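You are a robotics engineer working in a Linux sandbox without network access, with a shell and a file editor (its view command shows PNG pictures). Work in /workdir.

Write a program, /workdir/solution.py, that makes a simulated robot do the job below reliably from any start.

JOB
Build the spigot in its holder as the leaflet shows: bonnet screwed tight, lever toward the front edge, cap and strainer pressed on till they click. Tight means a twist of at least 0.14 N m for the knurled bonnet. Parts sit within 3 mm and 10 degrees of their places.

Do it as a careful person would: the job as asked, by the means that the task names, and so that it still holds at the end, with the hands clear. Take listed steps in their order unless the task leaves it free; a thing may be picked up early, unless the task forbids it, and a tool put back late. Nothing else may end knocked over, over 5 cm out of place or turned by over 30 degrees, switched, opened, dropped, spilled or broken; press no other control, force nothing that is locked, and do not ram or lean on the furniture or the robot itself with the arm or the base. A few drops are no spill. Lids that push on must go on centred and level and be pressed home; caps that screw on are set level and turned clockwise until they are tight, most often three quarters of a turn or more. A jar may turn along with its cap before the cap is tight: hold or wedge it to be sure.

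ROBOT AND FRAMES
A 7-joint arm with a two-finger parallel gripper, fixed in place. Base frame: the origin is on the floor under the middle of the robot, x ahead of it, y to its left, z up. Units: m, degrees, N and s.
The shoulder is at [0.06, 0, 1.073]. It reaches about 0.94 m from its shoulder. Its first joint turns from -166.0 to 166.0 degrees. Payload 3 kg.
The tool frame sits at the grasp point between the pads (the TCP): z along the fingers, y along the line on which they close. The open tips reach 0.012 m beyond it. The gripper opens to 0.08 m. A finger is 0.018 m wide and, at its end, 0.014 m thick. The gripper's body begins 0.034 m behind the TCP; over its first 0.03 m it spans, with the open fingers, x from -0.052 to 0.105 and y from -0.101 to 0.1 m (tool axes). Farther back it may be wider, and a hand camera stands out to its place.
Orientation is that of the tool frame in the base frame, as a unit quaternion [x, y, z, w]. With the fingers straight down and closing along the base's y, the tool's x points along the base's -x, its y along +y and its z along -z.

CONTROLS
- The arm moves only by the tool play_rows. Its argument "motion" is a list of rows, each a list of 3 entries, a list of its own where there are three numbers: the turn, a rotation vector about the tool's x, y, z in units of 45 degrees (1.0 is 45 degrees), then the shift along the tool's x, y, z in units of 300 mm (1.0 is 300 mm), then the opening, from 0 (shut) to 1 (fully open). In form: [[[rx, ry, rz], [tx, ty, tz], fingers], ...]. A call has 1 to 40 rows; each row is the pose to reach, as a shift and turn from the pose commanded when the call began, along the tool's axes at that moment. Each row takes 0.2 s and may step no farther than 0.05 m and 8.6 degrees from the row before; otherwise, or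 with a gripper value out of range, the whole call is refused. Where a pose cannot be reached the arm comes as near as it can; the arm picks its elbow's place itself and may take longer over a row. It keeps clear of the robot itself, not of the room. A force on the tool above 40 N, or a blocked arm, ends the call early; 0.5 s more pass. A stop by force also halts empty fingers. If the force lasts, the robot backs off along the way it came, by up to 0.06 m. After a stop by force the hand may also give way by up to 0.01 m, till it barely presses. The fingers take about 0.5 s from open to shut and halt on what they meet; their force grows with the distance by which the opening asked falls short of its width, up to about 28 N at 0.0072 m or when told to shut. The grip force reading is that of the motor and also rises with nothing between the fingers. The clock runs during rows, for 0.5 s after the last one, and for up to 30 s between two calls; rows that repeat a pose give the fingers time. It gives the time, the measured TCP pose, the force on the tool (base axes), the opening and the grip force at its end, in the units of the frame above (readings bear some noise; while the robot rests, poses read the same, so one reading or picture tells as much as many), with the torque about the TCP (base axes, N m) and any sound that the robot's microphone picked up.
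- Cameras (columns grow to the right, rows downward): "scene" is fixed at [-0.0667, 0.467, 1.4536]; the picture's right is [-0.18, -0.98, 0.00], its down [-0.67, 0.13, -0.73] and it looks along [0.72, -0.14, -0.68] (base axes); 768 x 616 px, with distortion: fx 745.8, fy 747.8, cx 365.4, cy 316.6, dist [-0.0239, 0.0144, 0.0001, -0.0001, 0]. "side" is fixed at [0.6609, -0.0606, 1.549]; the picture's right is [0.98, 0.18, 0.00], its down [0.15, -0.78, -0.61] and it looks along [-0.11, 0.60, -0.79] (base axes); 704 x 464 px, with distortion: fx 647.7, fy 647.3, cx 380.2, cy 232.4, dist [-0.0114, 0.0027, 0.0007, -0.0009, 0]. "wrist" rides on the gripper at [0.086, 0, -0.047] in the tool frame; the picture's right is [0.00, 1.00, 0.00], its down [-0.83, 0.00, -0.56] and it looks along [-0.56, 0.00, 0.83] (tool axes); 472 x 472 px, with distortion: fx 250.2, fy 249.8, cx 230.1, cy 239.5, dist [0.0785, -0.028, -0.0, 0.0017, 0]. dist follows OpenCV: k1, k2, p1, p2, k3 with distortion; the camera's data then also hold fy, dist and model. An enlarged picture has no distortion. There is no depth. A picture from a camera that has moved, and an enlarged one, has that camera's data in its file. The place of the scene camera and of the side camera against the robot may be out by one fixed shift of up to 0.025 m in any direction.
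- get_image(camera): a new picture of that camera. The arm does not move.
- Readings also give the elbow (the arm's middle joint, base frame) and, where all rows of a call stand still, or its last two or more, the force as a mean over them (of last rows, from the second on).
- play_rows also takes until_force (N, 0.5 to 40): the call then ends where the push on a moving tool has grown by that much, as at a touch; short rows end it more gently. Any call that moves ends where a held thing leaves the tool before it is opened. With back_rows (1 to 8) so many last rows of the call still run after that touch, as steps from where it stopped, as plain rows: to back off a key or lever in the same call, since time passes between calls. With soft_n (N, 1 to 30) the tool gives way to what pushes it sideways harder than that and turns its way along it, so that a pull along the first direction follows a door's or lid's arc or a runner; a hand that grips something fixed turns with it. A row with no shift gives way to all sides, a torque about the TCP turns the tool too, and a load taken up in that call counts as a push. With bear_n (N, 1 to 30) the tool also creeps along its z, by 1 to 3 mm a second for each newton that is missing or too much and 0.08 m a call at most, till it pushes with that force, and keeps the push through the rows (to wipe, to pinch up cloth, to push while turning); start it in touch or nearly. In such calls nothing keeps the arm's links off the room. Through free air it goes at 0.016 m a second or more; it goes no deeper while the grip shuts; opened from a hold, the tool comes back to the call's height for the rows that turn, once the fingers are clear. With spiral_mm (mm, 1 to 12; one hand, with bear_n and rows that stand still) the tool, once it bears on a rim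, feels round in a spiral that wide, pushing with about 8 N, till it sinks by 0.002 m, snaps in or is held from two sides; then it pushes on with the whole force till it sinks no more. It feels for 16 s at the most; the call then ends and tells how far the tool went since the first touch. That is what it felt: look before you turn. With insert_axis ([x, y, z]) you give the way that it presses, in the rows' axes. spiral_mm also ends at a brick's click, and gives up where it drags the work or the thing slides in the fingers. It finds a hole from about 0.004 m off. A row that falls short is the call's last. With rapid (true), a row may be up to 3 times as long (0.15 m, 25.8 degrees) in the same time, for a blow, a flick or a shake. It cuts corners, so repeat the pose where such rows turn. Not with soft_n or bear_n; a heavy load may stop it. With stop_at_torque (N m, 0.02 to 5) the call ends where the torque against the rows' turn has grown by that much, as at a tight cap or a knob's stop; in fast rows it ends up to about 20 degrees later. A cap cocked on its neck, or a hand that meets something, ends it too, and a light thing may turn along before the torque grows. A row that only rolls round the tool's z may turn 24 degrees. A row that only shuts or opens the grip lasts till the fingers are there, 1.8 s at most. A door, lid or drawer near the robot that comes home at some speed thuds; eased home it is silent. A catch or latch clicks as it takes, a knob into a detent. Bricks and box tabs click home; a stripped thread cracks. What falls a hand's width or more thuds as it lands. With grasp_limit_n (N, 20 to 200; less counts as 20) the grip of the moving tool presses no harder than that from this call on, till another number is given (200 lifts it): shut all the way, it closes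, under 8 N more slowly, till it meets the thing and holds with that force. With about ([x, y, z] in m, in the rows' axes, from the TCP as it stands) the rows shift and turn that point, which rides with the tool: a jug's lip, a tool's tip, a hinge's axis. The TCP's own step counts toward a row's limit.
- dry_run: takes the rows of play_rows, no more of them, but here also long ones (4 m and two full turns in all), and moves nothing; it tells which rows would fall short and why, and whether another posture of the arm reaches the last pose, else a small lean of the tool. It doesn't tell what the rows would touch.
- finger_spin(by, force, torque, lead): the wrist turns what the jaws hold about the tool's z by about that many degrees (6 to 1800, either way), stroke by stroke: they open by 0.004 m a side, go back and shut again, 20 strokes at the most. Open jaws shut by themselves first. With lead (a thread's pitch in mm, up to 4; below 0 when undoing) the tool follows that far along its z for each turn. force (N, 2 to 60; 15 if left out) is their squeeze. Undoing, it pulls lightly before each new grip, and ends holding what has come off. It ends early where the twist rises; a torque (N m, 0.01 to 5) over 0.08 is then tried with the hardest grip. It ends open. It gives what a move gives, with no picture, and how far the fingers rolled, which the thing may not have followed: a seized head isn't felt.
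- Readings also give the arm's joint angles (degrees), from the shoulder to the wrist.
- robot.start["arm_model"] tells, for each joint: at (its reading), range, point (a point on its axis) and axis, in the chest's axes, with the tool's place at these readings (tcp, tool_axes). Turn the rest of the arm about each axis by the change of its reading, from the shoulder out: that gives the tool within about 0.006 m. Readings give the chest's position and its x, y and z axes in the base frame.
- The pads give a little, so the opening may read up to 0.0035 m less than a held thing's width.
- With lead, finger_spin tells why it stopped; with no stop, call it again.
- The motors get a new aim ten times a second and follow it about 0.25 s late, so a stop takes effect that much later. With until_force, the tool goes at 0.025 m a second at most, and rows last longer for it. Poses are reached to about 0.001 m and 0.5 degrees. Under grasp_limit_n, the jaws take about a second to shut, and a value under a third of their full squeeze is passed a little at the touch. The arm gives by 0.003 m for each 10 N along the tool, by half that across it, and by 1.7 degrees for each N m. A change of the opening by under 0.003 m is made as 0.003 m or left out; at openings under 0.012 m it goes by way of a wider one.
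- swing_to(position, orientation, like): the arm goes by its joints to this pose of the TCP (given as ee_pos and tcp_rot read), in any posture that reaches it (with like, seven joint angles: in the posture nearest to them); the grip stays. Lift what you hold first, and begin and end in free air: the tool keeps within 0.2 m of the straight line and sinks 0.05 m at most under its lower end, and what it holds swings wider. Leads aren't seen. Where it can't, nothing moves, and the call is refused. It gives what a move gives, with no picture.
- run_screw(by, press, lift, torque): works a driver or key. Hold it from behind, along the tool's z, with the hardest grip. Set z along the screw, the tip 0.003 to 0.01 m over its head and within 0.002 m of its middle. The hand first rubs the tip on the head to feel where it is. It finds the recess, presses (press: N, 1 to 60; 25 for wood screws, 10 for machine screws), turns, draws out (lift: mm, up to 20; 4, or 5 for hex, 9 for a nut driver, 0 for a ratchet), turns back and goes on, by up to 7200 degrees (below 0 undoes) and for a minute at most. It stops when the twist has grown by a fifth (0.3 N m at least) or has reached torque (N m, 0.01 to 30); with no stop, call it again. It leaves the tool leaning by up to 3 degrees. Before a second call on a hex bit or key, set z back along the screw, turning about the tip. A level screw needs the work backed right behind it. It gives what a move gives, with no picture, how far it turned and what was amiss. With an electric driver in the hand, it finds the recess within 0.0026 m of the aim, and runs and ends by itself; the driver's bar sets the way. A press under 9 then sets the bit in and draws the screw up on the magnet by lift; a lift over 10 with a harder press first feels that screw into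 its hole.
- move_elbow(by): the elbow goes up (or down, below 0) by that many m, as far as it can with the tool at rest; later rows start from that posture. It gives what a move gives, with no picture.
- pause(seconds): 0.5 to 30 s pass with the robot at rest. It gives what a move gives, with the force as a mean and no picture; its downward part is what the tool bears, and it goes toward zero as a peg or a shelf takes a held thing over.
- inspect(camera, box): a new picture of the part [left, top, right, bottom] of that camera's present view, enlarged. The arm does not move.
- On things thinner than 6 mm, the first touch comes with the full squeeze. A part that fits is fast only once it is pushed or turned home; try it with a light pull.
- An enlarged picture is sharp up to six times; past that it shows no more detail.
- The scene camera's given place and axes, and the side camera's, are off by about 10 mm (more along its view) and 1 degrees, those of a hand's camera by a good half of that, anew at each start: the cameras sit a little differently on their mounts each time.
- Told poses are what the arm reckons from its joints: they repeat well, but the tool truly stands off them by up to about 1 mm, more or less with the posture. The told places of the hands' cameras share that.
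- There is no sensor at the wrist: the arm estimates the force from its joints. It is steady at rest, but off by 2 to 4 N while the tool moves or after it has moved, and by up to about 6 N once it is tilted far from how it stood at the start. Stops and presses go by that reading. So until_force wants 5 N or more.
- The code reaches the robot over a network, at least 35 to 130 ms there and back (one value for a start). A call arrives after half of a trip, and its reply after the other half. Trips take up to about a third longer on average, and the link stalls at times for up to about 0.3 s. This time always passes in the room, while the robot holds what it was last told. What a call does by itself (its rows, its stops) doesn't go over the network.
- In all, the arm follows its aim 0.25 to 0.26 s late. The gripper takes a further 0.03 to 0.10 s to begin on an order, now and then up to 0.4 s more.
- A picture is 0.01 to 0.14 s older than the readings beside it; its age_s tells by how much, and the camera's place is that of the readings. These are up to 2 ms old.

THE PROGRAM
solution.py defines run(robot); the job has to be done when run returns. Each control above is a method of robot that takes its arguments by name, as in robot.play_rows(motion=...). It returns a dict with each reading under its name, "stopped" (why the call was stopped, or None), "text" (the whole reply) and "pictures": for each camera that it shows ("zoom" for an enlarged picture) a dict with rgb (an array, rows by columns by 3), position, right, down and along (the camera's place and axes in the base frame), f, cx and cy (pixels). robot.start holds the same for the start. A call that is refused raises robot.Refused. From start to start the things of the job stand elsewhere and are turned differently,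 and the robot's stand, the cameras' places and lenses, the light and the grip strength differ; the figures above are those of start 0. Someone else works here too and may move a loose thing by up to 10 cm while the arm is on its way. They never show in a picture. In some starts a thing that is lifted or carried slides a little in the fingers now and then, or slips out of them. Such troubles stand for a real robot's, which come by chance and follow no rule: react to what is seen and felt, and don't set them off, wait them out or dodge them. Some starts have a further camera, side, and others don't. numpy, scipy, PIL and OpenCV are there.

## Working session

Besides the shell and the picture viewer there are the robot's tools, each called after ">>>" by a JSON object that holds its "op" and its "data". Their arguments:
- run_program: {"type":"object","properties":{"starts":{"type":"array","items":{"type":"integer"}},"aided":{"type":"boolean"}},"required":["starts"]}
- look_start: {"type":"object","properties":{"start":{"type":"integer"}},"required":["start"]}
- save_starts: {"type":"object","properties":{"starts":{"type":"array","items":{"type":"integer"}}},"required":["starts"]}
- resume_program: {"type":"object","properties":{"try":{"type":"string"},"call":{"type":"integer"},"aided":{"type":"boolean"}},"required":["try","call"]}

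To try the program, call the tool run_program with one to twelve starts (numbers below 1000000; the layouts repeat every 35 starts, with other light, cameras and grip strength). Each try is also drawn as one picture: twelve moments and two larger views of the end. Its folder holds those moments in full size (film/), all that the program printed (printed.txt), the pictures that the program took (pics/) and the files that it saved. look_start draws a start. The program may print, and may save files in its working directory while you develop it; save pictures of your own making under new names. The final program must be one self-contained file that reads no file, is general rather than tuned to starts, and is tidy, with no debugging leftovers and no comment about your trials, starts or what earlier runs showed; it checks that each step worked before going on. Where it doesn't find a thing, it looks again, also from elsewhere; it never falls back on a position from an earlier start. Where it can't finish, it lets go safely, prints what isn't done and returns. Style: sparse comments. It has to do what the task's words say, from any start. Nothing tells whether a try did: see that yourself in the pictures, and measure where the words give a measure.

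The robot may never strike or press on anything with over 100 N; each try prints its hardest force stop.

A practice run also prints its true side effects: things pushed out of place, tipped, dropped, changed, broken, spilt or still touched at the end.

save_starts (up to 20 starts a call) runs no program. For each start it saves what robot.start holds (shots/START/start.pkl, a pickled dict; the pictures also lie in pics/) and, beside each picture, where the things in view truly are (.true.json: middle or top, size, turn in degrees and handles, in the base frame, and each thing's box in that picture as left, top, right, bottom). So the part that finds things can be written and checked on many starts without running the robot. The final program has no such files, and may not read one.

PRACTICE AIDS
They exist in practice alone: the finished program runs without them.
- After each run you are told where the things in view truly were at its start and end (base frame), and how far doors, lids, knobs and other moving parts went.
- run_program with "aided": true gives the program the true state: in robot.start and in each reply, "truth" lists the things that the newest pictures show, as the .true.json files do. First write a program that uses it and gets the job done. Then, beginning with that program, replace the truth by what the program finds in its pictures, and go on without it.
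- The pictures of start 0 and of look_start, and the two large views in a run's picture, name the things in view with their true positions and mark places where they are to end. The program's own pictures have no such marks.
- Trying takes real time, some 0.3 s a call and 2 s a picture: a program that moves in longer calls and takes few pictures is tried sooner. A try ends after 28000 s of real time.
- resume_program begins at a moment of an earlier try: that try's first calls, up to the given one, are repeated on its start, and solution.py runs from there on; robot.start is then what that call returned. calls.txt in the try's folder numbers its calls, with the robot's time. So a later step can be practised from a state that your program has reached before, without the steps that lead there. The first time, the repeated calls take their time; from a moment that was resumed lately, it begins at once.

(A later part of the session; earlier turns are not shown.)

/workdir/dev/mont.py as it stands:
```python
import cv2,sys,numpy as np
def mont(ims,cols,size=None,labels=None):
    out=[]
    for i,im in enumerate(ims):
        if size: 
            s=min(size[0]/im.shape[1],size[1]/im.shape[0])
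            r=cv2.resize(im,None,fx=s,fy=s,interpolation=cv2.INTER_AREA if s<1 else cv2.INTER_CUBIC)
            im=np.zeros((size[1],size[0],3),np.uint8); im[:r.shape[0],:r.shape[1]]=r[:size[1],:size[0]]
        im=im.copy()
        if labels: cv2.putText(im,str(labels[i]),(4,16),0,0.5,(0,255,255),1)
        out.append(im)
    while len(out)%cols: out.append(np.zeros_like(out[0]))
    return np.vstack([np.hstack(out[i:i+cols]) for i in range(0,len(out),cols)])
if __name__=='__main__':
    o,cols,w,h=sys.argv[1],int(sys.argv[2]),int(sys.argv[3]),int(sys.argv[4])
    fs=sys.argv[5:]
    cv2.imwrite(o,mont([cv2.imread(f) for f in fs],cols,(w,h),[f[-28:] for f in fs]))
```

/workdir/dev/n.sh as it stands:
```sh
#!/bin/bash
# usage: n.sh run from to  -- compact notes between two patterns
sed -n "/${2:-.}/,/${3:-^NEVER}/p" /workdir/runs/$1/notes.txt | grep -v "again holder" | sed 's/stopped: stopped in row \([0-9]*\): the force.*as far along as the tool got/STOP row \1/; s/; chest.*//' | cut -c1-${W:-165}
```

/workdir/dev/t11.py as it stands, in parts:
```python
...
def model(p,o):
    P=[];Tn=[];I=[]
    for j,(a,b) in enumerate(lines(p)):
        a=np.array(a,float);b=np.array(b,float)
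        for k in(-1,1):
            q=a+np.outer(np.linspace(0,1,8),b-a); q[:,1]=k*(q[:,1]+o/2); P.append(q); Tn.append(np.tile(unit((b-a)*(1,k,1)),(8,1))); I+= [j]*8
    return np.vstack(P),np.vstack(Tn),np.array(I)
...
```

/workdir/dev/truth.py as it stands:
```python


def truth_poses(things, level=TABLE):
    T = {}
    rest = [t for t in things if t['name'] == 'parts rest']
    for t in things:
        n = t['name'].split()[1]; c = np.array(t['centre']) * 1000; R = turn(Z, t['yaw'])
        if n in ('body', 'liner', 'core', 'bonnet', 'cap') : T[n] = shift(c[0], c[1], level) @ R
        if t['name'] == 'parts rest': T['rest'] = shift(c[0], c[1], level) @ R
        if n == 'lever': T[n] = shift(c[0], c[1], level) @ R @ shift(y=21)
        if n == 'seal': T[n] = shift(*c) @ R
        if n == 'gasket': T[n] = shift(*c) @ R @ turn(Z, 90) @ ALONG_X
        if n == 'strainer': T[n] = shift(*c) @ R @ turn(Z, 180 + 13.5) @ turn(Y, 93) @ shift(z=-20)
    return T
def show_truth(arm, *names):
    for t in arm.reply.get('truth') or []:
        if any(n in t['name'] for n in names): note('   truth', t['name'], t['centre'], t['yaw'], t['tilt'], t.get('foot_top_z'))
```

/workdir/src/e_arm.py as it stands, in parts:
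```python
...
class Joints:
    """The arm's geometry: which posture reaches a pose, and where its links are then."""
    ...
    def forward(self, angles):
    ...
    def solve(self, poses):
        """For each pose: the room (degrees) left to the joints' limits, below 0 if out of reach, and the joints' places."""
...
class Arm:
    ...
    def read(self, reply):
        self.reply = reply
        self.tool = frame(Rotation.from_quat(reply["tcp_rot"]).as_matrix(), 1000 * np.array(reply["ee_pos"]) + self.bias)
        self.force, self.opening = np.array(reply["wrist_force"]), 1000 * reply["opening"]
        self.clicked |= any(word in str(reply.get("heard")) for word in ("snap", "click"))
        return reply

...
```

```bash
cd /workdir && python3 - <<'EOF'
import pickle,numpy as np,glob,json
for s in range(35):
    d=pickle.load(open(f'shots/{s}/start.pkl','rb'))
    print(s,d['joint angles'],d['ee_pos'],d['tcp_rot'], d['chest position'])
EOF
cat dev/t7.py
```

```text
0 [11.7, -28.9, -0.1, 158.0, -0.1, 50.9, 11.7] [0.4097, 0.0722, 1.0046] [0.0, 1.0, 0.0, 0.0] [0.0001, 0.0001, 1.0729]
1 [22.3, -36.5, 0.4, 147.9, 0.2, 68.5, 22.5] [0.387, 0.137, 1.106] [0.0, 1.0, 0.0, 0.001] [-0.0001, -0.0001, 1.073]
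2 [52.1, -3.9, 0.5, 124.4, 0.1, 59.5, 52.6] [0.3768, 0.4143, 1.063] [0.001, 1.0, 0.0, 0.0] [-0.0001, -0.0, 1.0729]
3 [66.6, -28.5, 1.3, 153.3, 0.8, 55.2, 67.4] [0.1997, 0.3451, 1.0319] [0.0, 1.0, 0.0, 0.0] [0.0001, 0.0002, 1.073]
4 [-12.0, -22.7, -1.7, 139.4, -0.7, 63.2, -13.2] [0.4703, -0.1007, 1.0901] [0.0, 1.0, 0.0, 0.0] [0.0, -0.0, 1.073]
5 [10.1, -28.7, 1.1, 142.9, 0.6, 65.9, 10.8] [0.4447, 0.0766, 1.1006] [0.001, 1.0, 0.0, 0.0] [0.0001, 0.0, 1.0729]
6 [40.0, -17.1, 0.0, 141.4, 0.0, 55.7, 39.9] [0.3955, 0.2811, 1.0442] [0.0, 1.0, 0.0, 0.0] [-0.0001, -0.0, 1.0731]
7 [18.5, -7.0, 0.2, 137.1, 0.0, 50.0, 18.7] [0.5131, 0.1531, 1.0058] [0.001, 1.0, 0.0, 0.0] [0.0, -0.0001, 1.0729]
8 [0.0, -36.1, -0.8, 150.6, -0.6, 65.6, -0.3] [0.4117, -0.0056, 1.0861] [0.001, 1.0, 0.0, -0.001] [0.0001, 0.0002, 1.073]
9 [66.6, -9.5, 20.6, 128.6, 3.8, 60.4, 85.0] [0.078, 0.4947, 1.0722] [0.0, 1.0, 0.0, 0.0] [0.0, 0.0001, 1.0729]
10 [48.2, -0.4, 0.1, 129.5, 0.0, 50.8, 48.4] [0.4045, 0.3872, 1.0038] [0.0, 1.0, 0.0, 0.0] [-0.0001, 0.0003, 1.0731]
11 [68.6, -10.8, 0.4, 132.2, 0.1, 58.7, 69.0] [0.2324, 0.4485, 1.0626] [0.0, 1.0, 0.0, 0.0] [-0.0, -0.0001, 1.0731]
12 [57.9, -4.2, 0.2, 121.7, 0.0, 62.5, 58.0] [0.3377, 0.4461, 1.0828] [-0.001, 1.0, -0.001, 0.0] [-0.0001, -0.0, 1.0731]
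13 [15.4, -13.1, 0.3, 143.6, 0.1, 49.5, 15.6] [0.4858, 0.1193, 1.0057] [0.0, 1.0, 0.0, 0.0] [0.0001, 0.0001, 1.073]
14 [62.5, -39.0, 51.2, 137.3, 31.0, 72.4, 96.1] [-0.1632, 0.3569, 1.0949] [0.0, 1.0, 0.0, 0.0] [-0.0, 0.0003, 1.0731]
15 [72.8, -15.3, 10.7, 133.5, 3.2, 61.5, 81.6] [0.1067, 0.4605, 1.0822] [-0.001, 1.0, 0.001, 0.0] [0.0001, -0.0, 1.0733]
16 [32.4, -8.4, 0.0, 129.0, 0.0, 59.4, 32.5] [0.4789, 0.2661, 1.0661] [0.0, 1.0, 0.0, 0.0] [0.0, 0.0002, 1.073]
17 [9.2, -19.1, 0.2, 143.5, 0.1, 55.5, 9.3] [0.4806, 0.069, 1.0425] [0.0, 1.0, 0.0, 0.0] [-0.0001, 0.0001, 1.073]
18 [73.9, -8.3, 9.7, 124.3, 1.6, 63.9, 82.8] [0.1127, 0.5032, 1.0958] [0.0, 1.0, 0.0, 0.0] [0.0001, -0.0002, 1.0731]
19 [75.6, -11.7, 0.5, 132.6, 0.1, 59.1, 76.1] [0.1743, 0.4628, 1.0662] [0.001, 1.0, 0.001, 0.0] [-0.0001, 0.0002, 1.0729]
20 [66.2, -34.1, 28.8, 149.1, 17.6, 62.7, 82.3] [0.014, 0.3731, 1.062] [-0.001, 1.0, 0.0, 0.001] [0.0001, -0.0, 1.073]
21 [28.7, -15.8, 0.0, 144.9, -0.1, 50.8, 28.8] [0.4387, 0.2077, 1.0148] [-0.001, 1.0, 0.0, 0.002] [-0.0001, 0.0001, 1.0729]
22 [12.3, -14.4, -27.1, 138.8, -8.0, 54.3, -9.4] [0.5003, -0.1228, 1.0325] [0.0, 1.0, 0.0, 0.0] [0.0001, -0.0001, 1.0733]
23 [62.2, -24.6, 38.3, 145.4, 18.2, 55.8, 87.5] [-0.0248, 0.4098, 1.0291] [0.0, 1.0, 0.0, 0.0] [-0.0002, -0.0, 1.0731]
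24 [27.4, -16.9, 0.1, 148.5, 0.1, 48.4, 27.5] [0.43, 0.1928, 0.9994] [0.001, 1.0, 0.0, 0.0] [-0.0002, 0.0001, 1.0729]
25 [67.2, -7.9, 0.1, 130.6, 0.1, 57.3, 67.3] [0.2503, 0.4556, 1.0522] [0.0, 1.0, 0.0, 0.0] [-0.0, 0.0001, 1.073]
26 [23.3, -26.3, 1.7, 155.1, 1.0, 51.1, 24.2] [0.3984, 0.1576, 1.0095] [0.0, 1.0, 0.0, 0.001] [0.0001, -0.0, 1.0729]
27 [-2.2, -21.5, -1.5, 144.9, -0.5, 56.6, -3.2] [0.4742, -0.0271, 1.0476] [0.002, 1.0, 0.001, 0.0] [-0.0, -0.0002, 1.0729]
28 [32.2, -8.1, 0.1, 130.2, -0.1, 58.0, 32.2] [0.4777, 0.2638, 1.057] [-0.001, 1.0, -0.001, 0.0] [0.0, 0.0001, 1.0729]
29 [16.1, -34.4, 0.6, 152.7, 0.4, 61.8, 16.4] [0.3993, 0.1019, 1.0636] [0.0, 1.0, 0.0, -0.001] [-0.0, 0.0, 1.0731]
30 [47.4, -19.4, 0.3, 135.0, 0.1, 64.4, 47.6] [0.3579, 0.3274, 1.1003] [0.0, 1.0, 0.0, 0.0] [-0.0001, -0.0001, 1.073]
31 [18.4, -39.4, -6.5, 154.7, -4.6, 64.7, 15.3] [0.3875, 0.0658, 1.0719] [-0.001, 1.0, 0.0, -0.001] [-0.0001, 0.0001, 1.0731]
32 [26.3, -34.9, -3.4, 152.3, -2.0, 62.5, 24.2] [0.3869, 0.1369, 1.0685] [-0.002, 1.0, 0.002, 0.0] [-0.0002, -0.0001, 1.0731]
33 [31.6, -21.6, 0.6, 137.1, 0.3, 64.6, 32.1] [0.424, 0.23, 1.0996] [0.0, 1.0, 0.0, 0.0] [-0.0001, 0.0001, 1.073]
34 [77.1, -34.2, 1.3, 146.3, 0.8, 67.9, 77.9] [0.1325, 0.3581, 1.1058] [0.0, 1.0, 0.0, 0.0] [-0.0, -0.0002, 1.073]
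exec(open('dev/lib.py').read()); exec(open('dev/truth.py').read())
import json
def note(*a): pass
def layout(s):
    things={}
    for f in glob.glob(f'shots/{s}/pics/*.true.json'):
        for t in json.load(open(f))['things']: things[t['name']+(str(t['yaw']) if 'bottle' in t['name'] else '')]=t
    d=pickle.load(open(f'shots/{s}/start.pkl','rb')); room=Room(Joints(d)); room.poses.update(truth_poses(list(things.values())))
    bs=[t for t in things.values() if 'bottle' in t['name']]
    KN={0:(593.6,473.3,-45),1:(435,556.6,0),4:(771.8,85.4,-45),5:(535.3,503.3,0),7:(384.6,555.4,0),8:(535.7,505,0)}
    if s in KN: H=shift(*KN[s][:2],740)@turn(Z,KN[s][2])
    elif bs:
        yaw=-45 if any(round(t['yaw']) in(-70,-45,-20) for t in bs) else 0; b=bs[0]
        H=shift(b['centre'][0]*1000,b['centre'][1]*1000,740)@turn(Z,yaw)@shift(312,5-85*round((b['yaw']-yaw)/25))
    else:
        pic=d['pictures']['scene']; v=View(pic,told_pose(pic)); rest=room.poses.get('rest',room.poses.get('liner'))
        sp=min(holder_spots(v,room.joints.shoulder),key=lambda p:np.linalg.norm(p-rest[:3,3]))
        H=search(SHAPES['holder'],[shift(*sp)@turn(Z,a) for a in (0,-45)],[v],(30,30,0),2,(10,10,0,0,0,0))[0]
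    room.poses['holder']=H
    for k in(-1,0,1): room.poses[f'bottle {k}']=H@shift(-312,-5+85*k)
    if 'spigot leaflet' in things: L=things['spigot leaflet']; room.poses['leaflet']=shift(L['centre'][0]*1000,L['centre'][1]*1000,740)@turn(Z,L['yaw'])@shift(y=-96)
    if 'stem seal' in things and 'shank gasket' in things:
        g,sl=(np.array(things[k]['centre'])*1000 for k in('shank gasket','stem seal')); room.poses['rest']=shift(g[0],g[1],740)@turn(Z,heading(sl-g)-90)
    if 'rest' in room.poses:
        for n,P in ON_REST.items(): room.poses[n]=room.poses['rest']@P[0]
    return room
if __name__=='__main__':
  for s in map(int,sys.argv[1:]):
    room=layout(s)
    if room is None: print(s,'no bottles'); continue
    pl=Planner(room); out=[]; t=time.time()
    for n,p in PARTS.items():
        seat=room.poses[p.base]@p.seat
        if n in room.poses:
            r=pl.plan(n,room.poses[n],seat,DOWN)
            if r is None: out.append(f'{n} NONE')
            else:
                T=r[0]@r[1]; del room.poses[n]; g,drop=pl.deliver(n,seat,inv(r[1]),r.width); g=g@r[1]
                out.append(f'{n[:3]} {between(-Z,T[:3,2]):.0f}>{between(-Z,g[:3,2]):.0f}'+('' if r.width==p.grips[0].width else f'w{r.width:.0f}')+('' if drop==p.drop else f'd{drop:.0f}'))
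        else: out.append(f'{n[:3]} ?')
        room.poses[n]=seat
        if n in PRESSES: e=pl.pressing(n,PRESSES[n][-1],seat,p.drop); out[-1]+=' pNONE' if e is None else f' p{between(-Z,e[:3,2]):.0f}'
    print(s,'|'.join(out),f'{time.time()-t:.0f}s',flush=True)
```

```bash
cd /workdir && python3 - <<'EOF'
import pickle,numpy as np,glob
np.set_printoptions(suppress=True,linewidth=200,precision=0)
for f in sorted(glob.glob('runs/04[24]_start*/log.pkl')):
    L=pickle.load(open(f,'rb')); J=np.array([d['joints'] for d in L['views']])
    print(f.split('/')[1],'first',J[0],'min',J.min(0),'max',J.max(0))
EOF
```

```text
042_start10 first [  31.  -16.   -9.  149. -107.   27.  -57.] min [ -21.  -17.  -48.   57. -107.   15. -151.] max [ 55.  71.  26. 153.  39.  76.  51.]
042_start11 first [  60.  -20.   -3.  152. -106.   26.  -57.] min [   8.  -20.  -36.   52. -106.   18. -150.] max [ 84.  72.  36. 152.  34.  83.  52.]
042_start4 first [  -6.    2.   20.  129. -106.   23.  -59.] min [ -21.   -7.   -6.   52. -106.   12. -160.] max [ 12.  80.  34. 139.   7.  59.  50.]
042_start5 first [  39.  -17.   14.  149. -107.   21.  -54.] min [  12.  -19.  -15.   47. -107.   16. -140.] max [ 67.  75.  38. 150.  17.  93.  41.]
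042_start6 first [  37.  -16.   13.  148. -107.   21.  -54.] min [  28.  -16.  -31.   62. -107.   19. -147.] max [ 70.  62.  13. 148.  42.  59.  25.]
042_start7 first [  59.  -18.    9.  150. -106.   22.  -55.] min [  10.  -18.  -32.   53. -106.   17. -149.] max [ 88.  71.  46. 150.  26.  78.  45.]
042_start8 first [  48.   -9.    9.  141. -107.   23.  -55.] min [-114.  -59.  -20.   47. -107.   -7. -165.] max [ 72.  76. 142. 150.  29. 121.  48.]
042_start9 first [  53.  -17.    7.  149. -106.   22.  -55.] min [  15.  -17.  -29.   57. -106.   17. -146.] max [ 80.  67.  30. 150.  24.  58.  49.]
044_start12 first [  52.  -17.    6.  150. -106.   23.  -55.] min [   6.  -17.  -29.   46. -106.   17. -160.] max [ 75.  70.  39. 150.  24.  88.  62.]
044_start13 first [  37.   -6.   27.  137. -107.   21.  -56.] min [  18.   -6.   -2.   25. -107.   -5. -134.] max [ 60.  85.  44. 141.  11.  90.  65.]
044_start14 first [ 19. -88.  72. 143.  76.  66. -81.] min [ 19. -88.  72. 143.  76.  66. -81.] max [ 19. -88.  72. 143.  76.  66. -81.]
044_start15 first [  57.  -11.   -6.  144. -107.   25.  -57.] min [   8.  -15.  -32.   38. -107.   17. -172.] max [ 67.  76.  40. 148.  41.  80.  95.]
044_start4 first [  -6.    2.   20.  129. -105.   23.  -60.] min [ -22.  -14.   -4.   47. -105.   13. -164.] max [ 10.  82.  35. 145.  31.  61.  39.]
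044_start6 first [  37.  -16.   13.  148. -107.   22.  -54.] min [  -4.  -16.  -31.   61. -107.   16. -147.] max [ 70.  63.  28. 148.  26.  73.  55.]
044_start8 first [  47.   -9.    9.  141. -107.   23.  -55.] min [  15.  -13.  -21.   29. -107.   16. -143.] max [ 64.  82.  39. 146.  20.  92.  49.]
044_start9 first [  53.  -17.    7.  149. -107.   23.  -55.] min [  21.  -17.  -29.   49. -107.   17. -149.] max [ 78.  69.  35. 149.  24.  81.  52.]
```

```bash
cd /workdir && cat > /tmp/t.py <<'EOF'
exec(open('dev/lib.py').read())
np.set_printoptions(suppress=True,linewidth=200,precision=0)
for f in sorted(glob.glob('runs/04[24]_start*/log.pkl')):
    L=pickle.load(open(f,'rb')); J=np.array([d['joints'] for d in L['views']]); jo=Joints(L['start'])
    real=jo.forward(J)[2]; slack,model=jo.solve([d['tool'] for d in L['views']])
    d=norm(real[:,3]-model[:,3],axis=1); k=d.argmax()
    print(f.split('/')[1],'elbow off: pct',np.percentile(d,[50,90,100]),'lower by',(model[:,3,2]-real[:,3,2]).max().round(),J[k],k,slack[k].round())
EOF
OMP_NUM_THREADS=1 python3 /tmp/t.py; cat /tmp/a.txt | tail -n +14
```

```text
1.6 body 0.77 [] rank 0 clear 0.0 err [ 0.  1. -0.] tilt 12/11 98s
5.0 strainer 0.68 [] rank 0 clear 0.0 err [-0. -2. -1.] tilt 93/93 47sTraceback (most recent call last):
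  File "/tmp/t.py", line 1, in <module>
    exec(open('dev/lib.py').read())
    ~~~~^^^^^^^^^^^^^^^^^^^^^^^^^^^
  File "<string>", line 3, in <module>
ModuleNotFoundError: No module named 'mont'
```

```bash
cd /workdir && cp /tmp/t.py dev/t36.py && OMP_NUM_THREADS=1 python3 dev/t36.py; ps aux | grep t35 | head -3
```

```text
042_start10 elbow off: pct [ 30.  67. 148.] lower by 41.0 [ 51.  49. -44. 107.  39.  35.  33.] 53 50.0
042_start11 elbow off: pct [53. 78. 90.] lower by 21.0 [ 81.  36. -28. 121.  34.  30. -11.] 34 51.0
042_start4 elbow off: pct [29. 58. 74.] lower by 17.0 [ -15.   32.   24.  125.  -28.   28. -103.] 32 48.0
042_start5 elbow off: pct [31. 86. 91.] lower by 23.0 [  15.   41.   35.   97.  -30.   50. -114.] 116 64.0
042_start6 elbow off: pct [24. 64. 69.] lower by 11.0 [ 66.  35. -25. 112.  24.  37.  -5.] 59 61.0
042_start7 elbow off: pct [ 43. 103. 110.] lower by 30.0 [  13.   37.   31.  126.  -42.   28. -135.] 107 45.0
042_start8 elbow off: pct [ 67. 103. 134.] lower by 49.0 [   7.   54.   52.   85.  -50.   61. -125.] 191 56.0
042_start9 elbow off: pct [51. 60. 80.] lower by 11.0 [  20.   28.   24.  138.  -37.   19. -103.] 139 33.0
044_start12 elbow off: pct [27. 70. 89.] lower by 17.0 [  21.   41.   33.   99.  -27.   49. -110.] 143 63.0
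044_start13 elbow off: pct [ 42.  76. 121.] lower by 32.0 [ 35.  48.  37. 109.   0.  21. -75.] 86 59.0
044_start14 elbow off: pct [438. 438. 438.] lower by 287.0 [ 19. -88.  72. 143.  76.  66. -81.] 3 27.0
044_start15 elbow off: pct [31. 66. 90.] lower by 23.0 [   9.   53.   40.   78.  -18.   73. -130.] 107 46.0
044_start4 elbow off: pct [37. 64. 89.] lower by 17.0 [ -19.   34.   28.  125.  -34.   29. -100.] 31 48.0
044_start6 elbow off: pct [32. 54. 77.] lower by 12.0 [   6.   43.   28.  102.   -1.   49. -105.] 169 60.0
044_start8 elbow off: pct [16. 52. 87.] lower by 17.0 [  15.   37.   39.   94.  -31.   54. -132.] 122 61.0
044_start9 elbow off: pct [29. 62. 81.] lower by 22.0 [  22.   58.   32.   76.  -27.   64. -121.] 161 45.0
agent     9364  0.0  0.0   4320  2656 ?        S    06:57   0:00 grep t35
```

```bash
cd /workdir && for s in 9 13 15; do echo == $s; W=175 dev/n.sh 044_start$s "DONE cap" "DONE gasket" | grep -v "stayed\|again body" | head -48; done
```

```text
== 9
c292 DONE cap
c292 gasket plan lean 15 roll -59 G [-8.7 21.6 0.0 | z 0.966 -0.259 -0.000 yaw -105.0] 6.10
c294 gasket lies [567.3 551.5 762.5 | z 0.934 0.358 0.007 yaw 21.0] 0.88 change [-0.72 -1.51 0.76 | 0.5 -0.0 -0.0] #132
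c294 gasket plan lean 15 roll -59 G [-8.7 21.6 0.0 | z 0.966 -0.259 -0.000 yaw -105.0] 6.10
c297 gasket lies [567.4 551.4 762.7 | z 0.931 0.363 0.031 yaw 21.4] 0.80 change [-0.20 -0.19 0.05 | -0.3 -1.4 0.0] #133
c301 in hand [17.2 0.2 16.3 | z 0.035 -0.999 0.017 yaw 178.6] 0.88 change [-1.6, -0.2, 1.6] [-2.1, -1.0, 2.0] open 5.50 23.90 #134
c301 gasket set down at [-120.0 -145.0 15.9 | z 0.999 -0.039 -0.002 yaw 88.2] 0
c304 in hand [16.9 0.2 15.7 | z 0.033 -0.999 0.015 yaw 178.9] 0.88 change [-0.3, -0.0, -0.6] [0.1, 0.1, -0.1] open 5.50 24.10 #135
c307 AGAIN the gasket would not go in
c307 gasket plan lean 0 roll -37 G [-5.3 20.7 0.0 | z 0.966 -0.259 -0.000 yaw -105.0] 6.10
c309 gasket lies [364.9 359.2 755.5 | z 1.000 -0.024 0.005 yaw 87.5] 0.72 change [-0.45 -0.13 -0.29 | -0.6 -0.1 0.0] #136
c309 gasket plan lean 0 roll -38 G [-5.3 20.7 0.0 | z 0.966 -0.259 -0.000 yaw -105.0] 6.10
c312 gasket lies [364.9 359.1 755.3 | z 1.000 -0.023 0.004 yaw 87.9] 0.82 change [0.17 -0.13 -0.02 | -0.0 0.1 0.0] #137
c316 in hand [18.9 -0.1 9.9 | z 0.004 -1.000 -0.002 yaw -179.3] 0.86 change [0.5, 0.0, -0.7] [-0.1, -0.0, 0.4] open 5.50 23.90 #138
c316 gasket deliver lean 20 roll -37 drop 20.0
c318 in hand [19.0 -0.1 9.8 | z 0.004 -1.000 -0.001 yaw -179.5] 0.86 change [0.1, -0.0, -0.1] [-0.1, -0.0, -0.0] open 5.50 24.70 #139
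c322 in hand [19.0 -0.1 9.9 | z 0.004 -1.000 -0.001 yaw -179.5] 0.87 change [-0.0, -0.0, 0.0] [-0.0, -0.0, 0.0] open 5.50 23.60 #142
c323    shank [0.0, -0.3, -0.2] 0.84 #143
c328 in hand [19.0 -0.1 9.8 | z 0.004 -1.000 -0.002 yaw -179.5] 0.85 change [0.0, -0.0, -0.0] [0.0, 0.0, -0.0] open 5.50 23.90 #144
c328 gasket inserted [-0.54 0.11 19.79 | -0.1 0.2 0.0] [-0.7, -0.1, 1.2] False
c333 gasket on base [-0.35 -0.24 20.90 | -0.2 -0.7 -5.0] 0.71 #147
c333 gasket press lean 20 roll 44
c338    push -24.5 lag -0.2 [0.7, 0.1, 0.0] [21.8, -0.4, 0.2] False
c339    push -21.8 lag 0.6 [-0.2, 0.0, -0.1] [20.1, -0.7, 0.7] False
c340    push -20.1 lag 0.0 [-1.3, -0.1, -0.3] [17.0, -0.1, 0.1] False
c341    push -17.0 lag 0.4 [0.4, 0.3, -1.0] [14.9, -0.5, -0.2] False
c342    push -14.9 lag -0.1 [0.4, -1.4, -0.3] [11.9, 0.5, 0.2] False
c343    push -11.9 lag 0.2 [-0.6, -1.1, 0.0] [9.7, -0.1, 0.2] False
c344    push -9.7 lag 0.7 [-0.2, -1.5, -0.7] [7.7, 0.3, 0.0] False
c345    push -7.7 lag 0.0 [-0.7, -0.4, -1.4] [4.5, 0.3, 0.0] False
c346    push -4.5 lag 0.3 [-0.5, -0.9, -1.6] [2.3, 0.1, -0.1] False
c347    push -2.3 lag -0.1 [-0.4, -1.3, -0.3] [-0.6, 0.0, 0.1] False
c348    push 0.6 lag 1.8 [2.2, 0.1, 0.0] [-1.2, 0.1, 0.3] False
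c349    push 1.2 lag 4.0 [5.7, -0.3, 0.3] [-1.5, -0.3, 0.5] False
c350    push 1.5 lag 6.3 [10.8, -1.6, -0.2] [-1.7, -0.4, 0.8] False
c355 gasket on base [-0.74 0.08 -0.47 | 0.1 0.3 -5.4] 0.85 #152
c355 gasket felt -1.66 seen -0.47
c355    truth [('body', [0.483, 0.505, 0.792], 0.0, 0), ('gasket', [0.513, 0.505, 0.792], -90.0, 90)]
c355 DONE gasket
== 13
c336 DONE cap
c336 gasket plan lean 9 roll 45 G [-7.2 0.0 1.3 | z 0.985 -0.000 -0.174 yaw -0.0] 31.80
c338 gasket lies [593.6 562.6 761.2 | z -0.998 -0.063 -0.012 yaw 4.9] 0.86 change [0.02 -0.06 -0.12 | -0.0 1.2 -0.0] #151
c338 gasket plan lean 11 roll 45 G [-7.2 0.0 1.3 | z 0.985 -0.000 -0.174 yaw -0.0] 31.80
c341 gasket lies [593.9 562.3 761.5 | z -0.998 -0.063 -0.005 yaw -16.2] 0.80 change [-0.29 0.32 -0.30 | 0.0 -0.4 0.1] #152
c345 in hand [0.0 0.0 6.6 | z 0.989 0.013 -0.147 yaw -179.7] 0.81 change [-0.0, -0.2, -0.1] [0.1, -1.6, 0.8] open 30.20 4.00 #153
c345 gasket set down at [-100.0 -145.0 15.9 | z -0.014 -1.000 0.001 yaw 89.2] 0
c347 in hand [0.0 -0.0 6.6 | z 0.990 0.004 -0.141 yaw -179.5] 0.75 change [-0.0, -0.0, 0.0] [-0.1, -0.3, -0.5] open 30.20 3.90 #154
c350 AGAIN the gasket would not go in
c350 gasket plan lean 20 roll -35 G [3.1 0.0 1.1 | z -0.940 0.000 -0.342 yaw 180.0] 31.80
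c352 gasket lies [334.4 458.5 756.0 | z -0.022 -1.000 -0.007 yaw -81.9] 0.78 change [-0.25 -0.36 1.24 | -0.9 -0.3 0.0] #155
c352 gasket plan lean 20 roll -34 G [3.1 0.0 1.1 | z -0.940 0.000 -0.342 yaw 180.0] 31.80
c355 gasket lies [334.5 458.5 756.1 | z -0.021 -1.000 0.011 yaw 98.0] 0.87 change [0.09 -0.05 -0.05 | 0.1 1.1 0.2] #156
c357    stopped: stopped in row 2: the held thing left the tool; the commanded pose is now the measured one [0.0, -0.9, 2.3]
c359 in hand [0.3 -0.1 3.0 | z 0.947 -0.001 -0.321 yaw 179.7] 0.73 change [-0.0, -0.0, -0.0] [0.0, -2.5, -0.2] open 30.20 3.90 #157
c359 gasket deliver lean 19 roll -124 drop 20.0
c362 in hand [0.3 -0.1 3.1 | z 0.945 0.003 -0.326 yaw 179.6] 0.72 change [-0.0, 0.0, 0.0] [0.1, 0.3, 0.2] open 30.20 3.30 #158
c366 in hand [0.3 -0.1 3.1 | z 0.945 0.008 -0.328 yaw 179.7] 0.69 change [-0.0, 0.0, 0.0] [0.1, 0.1, 0.3] open 30.20 4.20 #161
c367    shank [-0.6, -0.1, -0.1] 0.85 #162
c370 in hand [0.3 -0.1 3.0 | z 0.955 0.012 -0.296 yaw 179.8] 0.76 change [0.0, -0.0, -0.1] [0.0, -2.0, 0.2] open 31.60 7.70 #163
c370 gasket inserted [-0.51 -0.18 19.73 | -0.2 -1.8 0.0] [1.2, -2.3, 1.4] False
c375 gasket on base [-0.1 -0.0 21.2 | z 0.071 -0.010 0.997 yaw 174.4] 0.82 #166
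c375 gasket press lean 20 roll 52
c381    push -25.5 lag 0.2 [0.4, 0.2, -0.5] [23.2, -0.5, 0.5] False
c382    push -23.2 lag 0.5 [-0.3, -0.1, -1.2] [21.0, -0.8, 0.7] False
c383    push -21.0 lag 0.6 [0.3, -0.8, -1.3] [18.6, -0.0, -0.3] False
c384    push -18.6 lag 0.8 [-0.1, -0.8, -1.7] [16.3, -0.2, -0.2] False
c385    push -16.3 lag 0.0 [-0.3, -0.7, -1.7] [13.0, -0.1, 0.3] False
c386    push -13.0 lag 0.3 [0.5, -1.1, -1.7] [10.8, -0.3, 0.1] False
c387    push -10.8 lag 0.7 [1.2, -1.0, -1.8] [8.7, -0.3, 0.3] False
c388    push -8.7 lag 0.4 [0.5, -0.7, -2.4] [5.9, 0.7, 0.0] False
c389    push -5.9 lag 0.0 [0.6, -0.9, -2.6] [3.0, -0.1, 0.2] False
c390    push -3.0 lag 0.6 [0.3, -1.4, -2.2] [1.1, 0.2, 0.3] False
c391    push -1.1 lag 1.3 [2.7, -2.0, -1.4] [-0.7, 0.5, 0.4] False
c392    push 0.7 lag 3.7 [6.8, -1.6, -1.7] [-0.8, -0.3, 1.2] False
c393    push 0.8 lag 5.9 [11.2, -2.4, -1.2] [-1.1, -0.1, 1.4] False
c398 gasket on base [-0.3 0.1 -0.9 | z 0.028 -0.004 1.000 yaw 174.5] 0.81 #171
c398 gasket felt -1.09 seen -0.94
c398    truth [('body', [0.433, 0.604, 0.792], 0.0, 0), ('gasket', [0.463, 0.604, 0.792], -91.0, 90)]
c398 DONE gasket
== 15
c324 DONE cap
c324 gasket plan lean 30 roll 114 G [-2.8 23.1 0.0 | z 0.866 -0.500 -0.000 yaw -120.0] 6.10
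c327 gasket lies [747.4 469.5 761.1 | z -0.999 -0.044 -0.003 yaw 2.6] 0.63 change [0.44 1.36 0.08 | -0.1 -0.3 -0.0] #139
c327 gasket plan lean 30 roll 114 G [-2.8 23.1 0.0 | z 0.866 -0.500 -0.000 yaw -120.0] 6.10
c330 gasket lies [747.2 469.0 761.0 | z -0.999 -0.044 -0.003 yaw 2.3] 0.80 change [0.17 0.49 0.22 | 0.0 0.0 0.0] #140
c334 in hand [19.3 0.2 12.8 | z 0.004 -1.000 0.004 yaw 179.8] 0.78 change [0.4, -0.0, -1.3] [-0.0, 0.0, 0.1] open 5.30 30.70 #141
c334 gasket set down at [-80.0 -145.0 15.9 | z 0.938 -0.345 -0.001 yaw 69.9] 0
c337 in hand [17.9 0.3 14.7 | z 0.007 -1.000 0.005 yaw 179.9] 0.84 change [-1.4, 0.1, 1.9] [-0.1, -0.0, 0.2] open 5.30 30.90 #142
c337 gasket set down at [-80.0 -145.0 15.9 | z 0.937 -0.349 -0.001 yaw 69.7] 0
c339 in hand [17.9 0.3 13.7 | z 0.007 -1.000 0.006 yaw 179.8] 0.78 change [0.0, 0.0, -1.0] [-0.0, -0.0, -0.0] open 5.30 30.80 #143
c342 AGAIN the gasket would not go in
c342 gasket plan lean 0 roll -33 G [0.2 21.4 0.0 | z 0.866 -0.500 -0.000 yaw -120.0] 6.10
c344 gasket lies [505.0 311.0 755.6 | z 0.936 -0.352 -0.001 yaw 69.5] 0.74 change [0.50 -0.54 -0.01 | 0.1 -0.0 -0.0] #144
c344 gasket plan lean 0 roll -33 G [0.2 21.4 0.0 | z 0.866 -0.500 -0.000 yaw -120.0] 6.10
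c347 gasket lies [505.0 310.8 755.6 | z 0.936 -0.351 -0.000 yaw 69.5] 0.90 change [-0.13 -0.12 0.06 | -0.1 -0.0 0.0] #145
c351 in hand [17.3 -0.0 12.1 | z -0.015 -1.000 -0.002 yaw 179.4] 0.78 change [-0.8, -0.1, 1.4] [0.1, -0.0, -0.9] open 5.60 30.60 #146
c351 gasket set down at [-80.0 -145.0 15.9 | z 0.945 -0.327 -0.001 yaw 71.0] 0
c353 in hand [17.1 -0.0 12.2 | z -0.014 -1.000 -0.003 yaw 179.4] 0.79 change [-0.1, 0.0, 0.1] [0.0, 0.0, 0.1] open 5.60 30.80 #147
c356 AGAIN the gasket would not go in
c356 gasket plan lean 0 roll -35 G [0.2 21.4 0.0 | z 0.866 -0.500 -0.000 yaw -120.0] 6.10
c358 gasket lies [504.7 309.0 756.0 | z 0.945 -0.326 -0.003 yaw 71.3] 0.84 change [-0.58 -1.58 0.01 | 0.1 0.3 -0.0] #148
c358 gasket plan lean 0 roll -35 G [0.2 21.4 0.0 | z 0.866 -0.500 -0.000 yaw -120.0] 6.10
c361 gasket lies [504.6 308.8 756.2 | z 0.944 -0.329 0.000 yaw 70.8] 0.88 change [-0.25 -0.06 -0.01 | 0.0 -0.3 0.0] #149
c365 in hand [18.5 0.2 11.2 | z 0.008 -1.000 -0.003 yaw -179.2] 0.81 change [-0.1, 0.0, 0.3] [0.1, -0.0, 0.4] open 5.60 31.30 #150
c365 gasket set down at [-80.0 -145.0 15.9 | z 0.937 -0.350 -0.001 yaw 69.6] 0
c367 in hand [18.4 0.2 11.2 | z 0.008 -1.000 -0.001 yaw -179.5] 0.78 change [-0.0, 0.0, 0.0] [-0.1, -0.0, -0.0] open 5.60 31.10 #151
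c371 AGAIN the gasket would not go in
c371 gasket plan lean 0 roll -34 G [0.2 21.4 0.0 | z 0.866 -0.500 -0.000 yaw -120.0] 6.10
c373 gasket lies [506.6 313.7 756.1 | z 0.938 -0.347 0.002 yaw 69.5] 0.82 change [2.03 2.66 0.09 | -0.2 -0.1 0.0] #152
c373 gasket plan lean 0 roll -34 G [0.2 21.4 0.0 | z 0.866 -0.500 -0.000 yaw -120.0] 6.10
c376 gasket lies [506.5 313.6 756.2 | z 0.938 -0.348 0.001 yaw 69.5] 0.85 change [-0.11 -0.01 -0.10 | 0.1 0.0 -0.0] #153
c380 in hand [18.9 -0.1 10.9 | z -0.020 -1.000 -0.011 yaw 179.9] 0.80 change [0.3, 0.1, 0.3] [0.5, -0.1, -1.0] open 5.60 31.40 #154
c380 gasket deliver lean 15 roll -44 drop 20.0
c382 in hand [19.0 -0.2 10.8 | z -0.024 -1.000 -0.013 yaw 180.0] 0.84 change [0.0, -0.0, -0.1] [0.1, -0.0, -0.2] open 5.60 31.30 #155
c386 in hand [19.0 -0.2 10.8 | z -0.023 -1.000 -0.014 yaw -179.9] 0.84 change [0.0, -0.0, 0.0] [0.1, -0.0, 0.0] open 5.60 31.30 #158
c387    shank [0.0, 0.1, 0.3] 0.84 #159
c390 in hand [18.6 -0.2 11.3 | z -0.021 -1.000 -0.012 yaw 180.0] 0.86 change [-0.4, 0.0, 0.5] [-0.1, 0.0, 0.1] open 5.60 30.70 #160
c390 gasket inserted [0.38 -0.27 19.29 | 0.0 -0.0 -0.1] [1.1, -0.5, -0.8] False
c395 gasket on base [0.6 0.2 21.4 | z 0.002 -0.001 1.000 yaw 14.9] 0.76 #163
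c395 gasket press lean 25 roll 31
c400    push -25.0 lag -0.2 [-0.2, 1.2, 0.0] [22.3, -0.5, 0.2] False
c401    push -22.3 lag 0.3 [1.3, 0.8, 0.2] [20.3, -0.4, -0.2] False
c402    push -20.3 lag -0.2 [0.9, 1.1, 0.1] [17.3, -0.4, -0.2] False
c403    push -17.3 lag 0.5 [0.7, 1.1, 0.1] [15.5, -0.4, 0.0] False
c404    push -15.5 lag 0.1 [0.5, 1.0, 0.7] [12.6, -0.2, -0.4] False
c405    push -12.6 lag 0.5 [1.1, 0.6, 0.0] [10.5, -0.1, -0.5] False
c406    push -10.5 lag -0.1 [0.3, 0.8, -0.1] [7.4, 0.3, -0.3] False
c407    push -7.4 lag -0.4 [-0.3, -0.1, 0.5] [4.6, -0.4, -0.5] False
```

```bash
cd /workdir && grep -h " spot " runs/04[124]_start*/notes.txt | grep -v None | awk '{print $(NF-2), $(NF-1)}' | sort -k2,2n | awk '{a[$1]=a[$1]" "$2} END{for(k in a) print k, a[k]}'; grep -h " rest \[" runs/04[124]_start*/notes.txt | awk '{print $NF}' | sort -n | tr '\n' ' '; tail -n +16 /tmp/a.txt
```

```text
core  0.58 0.62 0.62 0.62 0.64 0.65 0.65 0.65 0.65 0.66 0.67 0.68 0.68 0.68 0.68 0.68 0.68 0.69 0.69 0.69 0.69 0.69 0.69 0.70 0.70 0.71 0.71 0.71 0.71 0.71 0.72 0.74 0.75 0.76 0.81 0.81
cap  0.76 0.80 0.87 0.87 0.87 0.87 0.88 0.88 0.88 0.89 0.89 0.89 0.90 0.90 0.91 0.91 0.92 0.92 0.92 0.92 0.92 0.92 0.92
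strainer  0.39 0.42 0.43 0.43 0.44 0.45 0.45 0.45 0.46 0.46 0.46 0.69
liner  0.51 0.52 0.54 0.54 0.64 0.66 0.67 0.68 0.69 0.70 0.72 0.74 0.75 0.76 0.77 0.77 0.77 0.79 0.80 0.80 0.81 0.81 0.82 0.83 0.83
body  0.45 0.45 0.47 0.49 0.50 0.50 0.50 0.51 0.52 0.54 0.60 0.61 0.68 0.70 0.75 0.75 0.77 0.77 0.77 0.78 0.78 0.79 0.80 0.81 0.81 0.84 0.85 0.85 0.86 0.86
gasket  0.61 0.62
seal  0.47 0.47 0.52 0.52 0.52 0.54 0.82 0.93 0.93 0.93
lever  0.38 0.50 0.52 0.74 0.78 0.79 0.80 0.81 0.81 0.82 0.84 0.85 0.85 0.86 0.86 0.86 0.86 0.86 0.87 0.87 0.88 0.89
bonnet  0.50 0.50 0.55 0.55 0.61 0.65 0.71 0.71 0.71 0.72 0.73 0.75 0.76 0.76 0.76 0.77 0.78 0.79 0.79 0.79 0.79 0.81 0.82 0.82 0.86
#102 #163 #198 #199 #20 #21 #22 #223 #237 #252 #268 #285 #30 #304 #6 #6 #6 #6 #6 #6 #6 #6 #6 #6 #6 #6 #6 #6 #6 #6 #6 #6 #68 #7 #7 #7 #7 #7 #7 #7 #7 #7 #7 #7 #7 #7 #7 #7 #7 #7 #7 #72 #76 #8 #8 #8 #8 #8 #8 #8 #8 #8 #8 #8 #8 #8 #8 #8 #8 #8 #8 #80 #84 #88 #88 #92 0.21 0.47 0.48 0.49 0.49 0.49 0.52 0.53 0.60 0.63 0.64 0.66 0.66 0.67 0.69 0.72 0.72 0.73 0.73 0.74 0.74 0.77 0.77 0.78 0.78 0.79 0.79 0.80 0.81 0.82 0.82 0.83 0.84 0.84 0.85 0.85 0.85 0.86 0.86 0.86 0.86 0.87 0.87 0.87 0.88 5.1 lever 0.84 [] rank 0 clear 0.0 err [ 0. -2. -1.] tilt 9/171 50s
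5.2 core 0.68 [] rank 0 clear 0.0 err [-0. -1. -1.] tilt 90/90 39s
```

```bash
cd /workdir && grep " spot " runs/04[124]_start*/notes.txt | grep -v None | awk '$(NF-1)<0.62' | grep -v start14 | sed 's/runs.//; s/notes.txt//; s/|.*\]//' | cut -c1-100; grep " rest \[" runs/04[124]_start*/notes.txt | grep -v "on rest" | awk '$NF<0.66' | sed 's/runs.//; s/notes.txt//'
```

```text
041_start0/:c22 spot [-160.0 -20.0 14.0  body 0.45 #17
041_start0/:c23 spot [-166.8 -45.9 24.9  body 0.45 #18
041_start3/:c15 spot [109.64 126.75 34.02  core 0.58 #10
041_start3/:c18 spot [-65.00 10.00 14.00  bonnet 0.50 #13
041_start3/:c19 spot [-87.85 2.68 14.92  bonnet 0.50 #14
042_start10/:c14 spot [-110.0 10.0 14.0  bonnet 0.55 #9
042_start10/:c15 spot [-123.9 24.0 14.8  bonnet 0.55 #10
042_start10/:c16 spot [135.0 -55.0 14.0  strainer 0.46 #11
042_start10/:c18 spot [115.0 60.0 14.0  seal 0.54 #13
042_start10/:c19 spot [118.4 59.8 2.5  seal 0.52 #14
042_start4/:c46 spot [150.0 135.0 14.0  seal 0.47 #29
042_start4/:c47 spot [157.3 110.6 2.2  seal 0.47 #30
042_start5/:c17 spot [-130.00 -95.00 14.00  body 0.61 #12
042_start5/:c18 spot [-140.59 -93.73 24.88  body 0.60 #13
042_start6/:c14 spot [-75.0 -120.0 14.0  body 0.50 #9
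042_start6/:c15 spot [-113.5 -115.1 24.9  body 0.50 #10
042_start7/:c14 spot [-150.00 -80.00 14.00  body 0.54 #9
042_start7/:c15 spot [-130.07 -94.79 24.98  body 0.49 #10
042_start8/:c14 spot [0.00 140.00 14.00  body 0.52 #9
042_start8/:c15 spot [0.15 121.14 25.05  body 0.47 #10
042_start8/:c20 spot [-150.00 -75.00 14.00  liner 0.54 #15
042_start8/:c21 spot [-177.36 -79.33 17.21  liner 0.54 #16
044_start13/:c26 spot [-195.00 45.00 14.00  bonnet 0.61 #20
044_start6/:c14 spot [-70.0 -120.0 14.0  body 0.51 #9
044_start6/:c15 spot [-113.6 -115.2 25.0  body 0.50 #10
044_start8/:c21 spot [-145.00 -80.00 14.00  liner 0.52 #16
044_start8/:c22 spot [-177.40 -79.25 17.20  liner 0.51 #17
041_start4/:c68 rest [896.5 12.7 739.6 | z 0.000 0.000 1.000 yaw -53.7] 0.49
042_start10/:c10 rest [792.1 -5.8 740.0 | z 0.000 0.000 1.000 yaw 141.1] 0.52
042_start4/:c45 rest [898.8 12.8 739.7 | z 0.000 0.000 1.000 yaw -55.5] 0.21
042_start8/:c352 rest [658.88 563.28 739.22 | 0.0 0.0 1.3] 0.64
042_start8/:c436 rest [601.60 506.52 738.78 | 0.0 0.0 -9.8] 0.53
042_start8/:c480 rest [602.03 505.19 738.81 | 0.0 0.0 -9.8] 0.63
042_start8/:c516 rest [602.40 504.22 738.64 | 0.0 0.0 -9.8] 0.60
044_start14/:c12 rest [-54.94 1010.30 739.69 | 0.0 0.0 5.0] 0.49
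044_start14/:c31 rest [-52.98 987.38 739.68 | 0.0 0.0 5.0] 0.48
044_start14/:c47 rest [-53.15 990.38 739.68 | 0.0 0.0 5.1] 0.47
044_start14/:c65 rest [-53.10 988.77 739.68 | 0.0 0.0 5.1] 0.49
```

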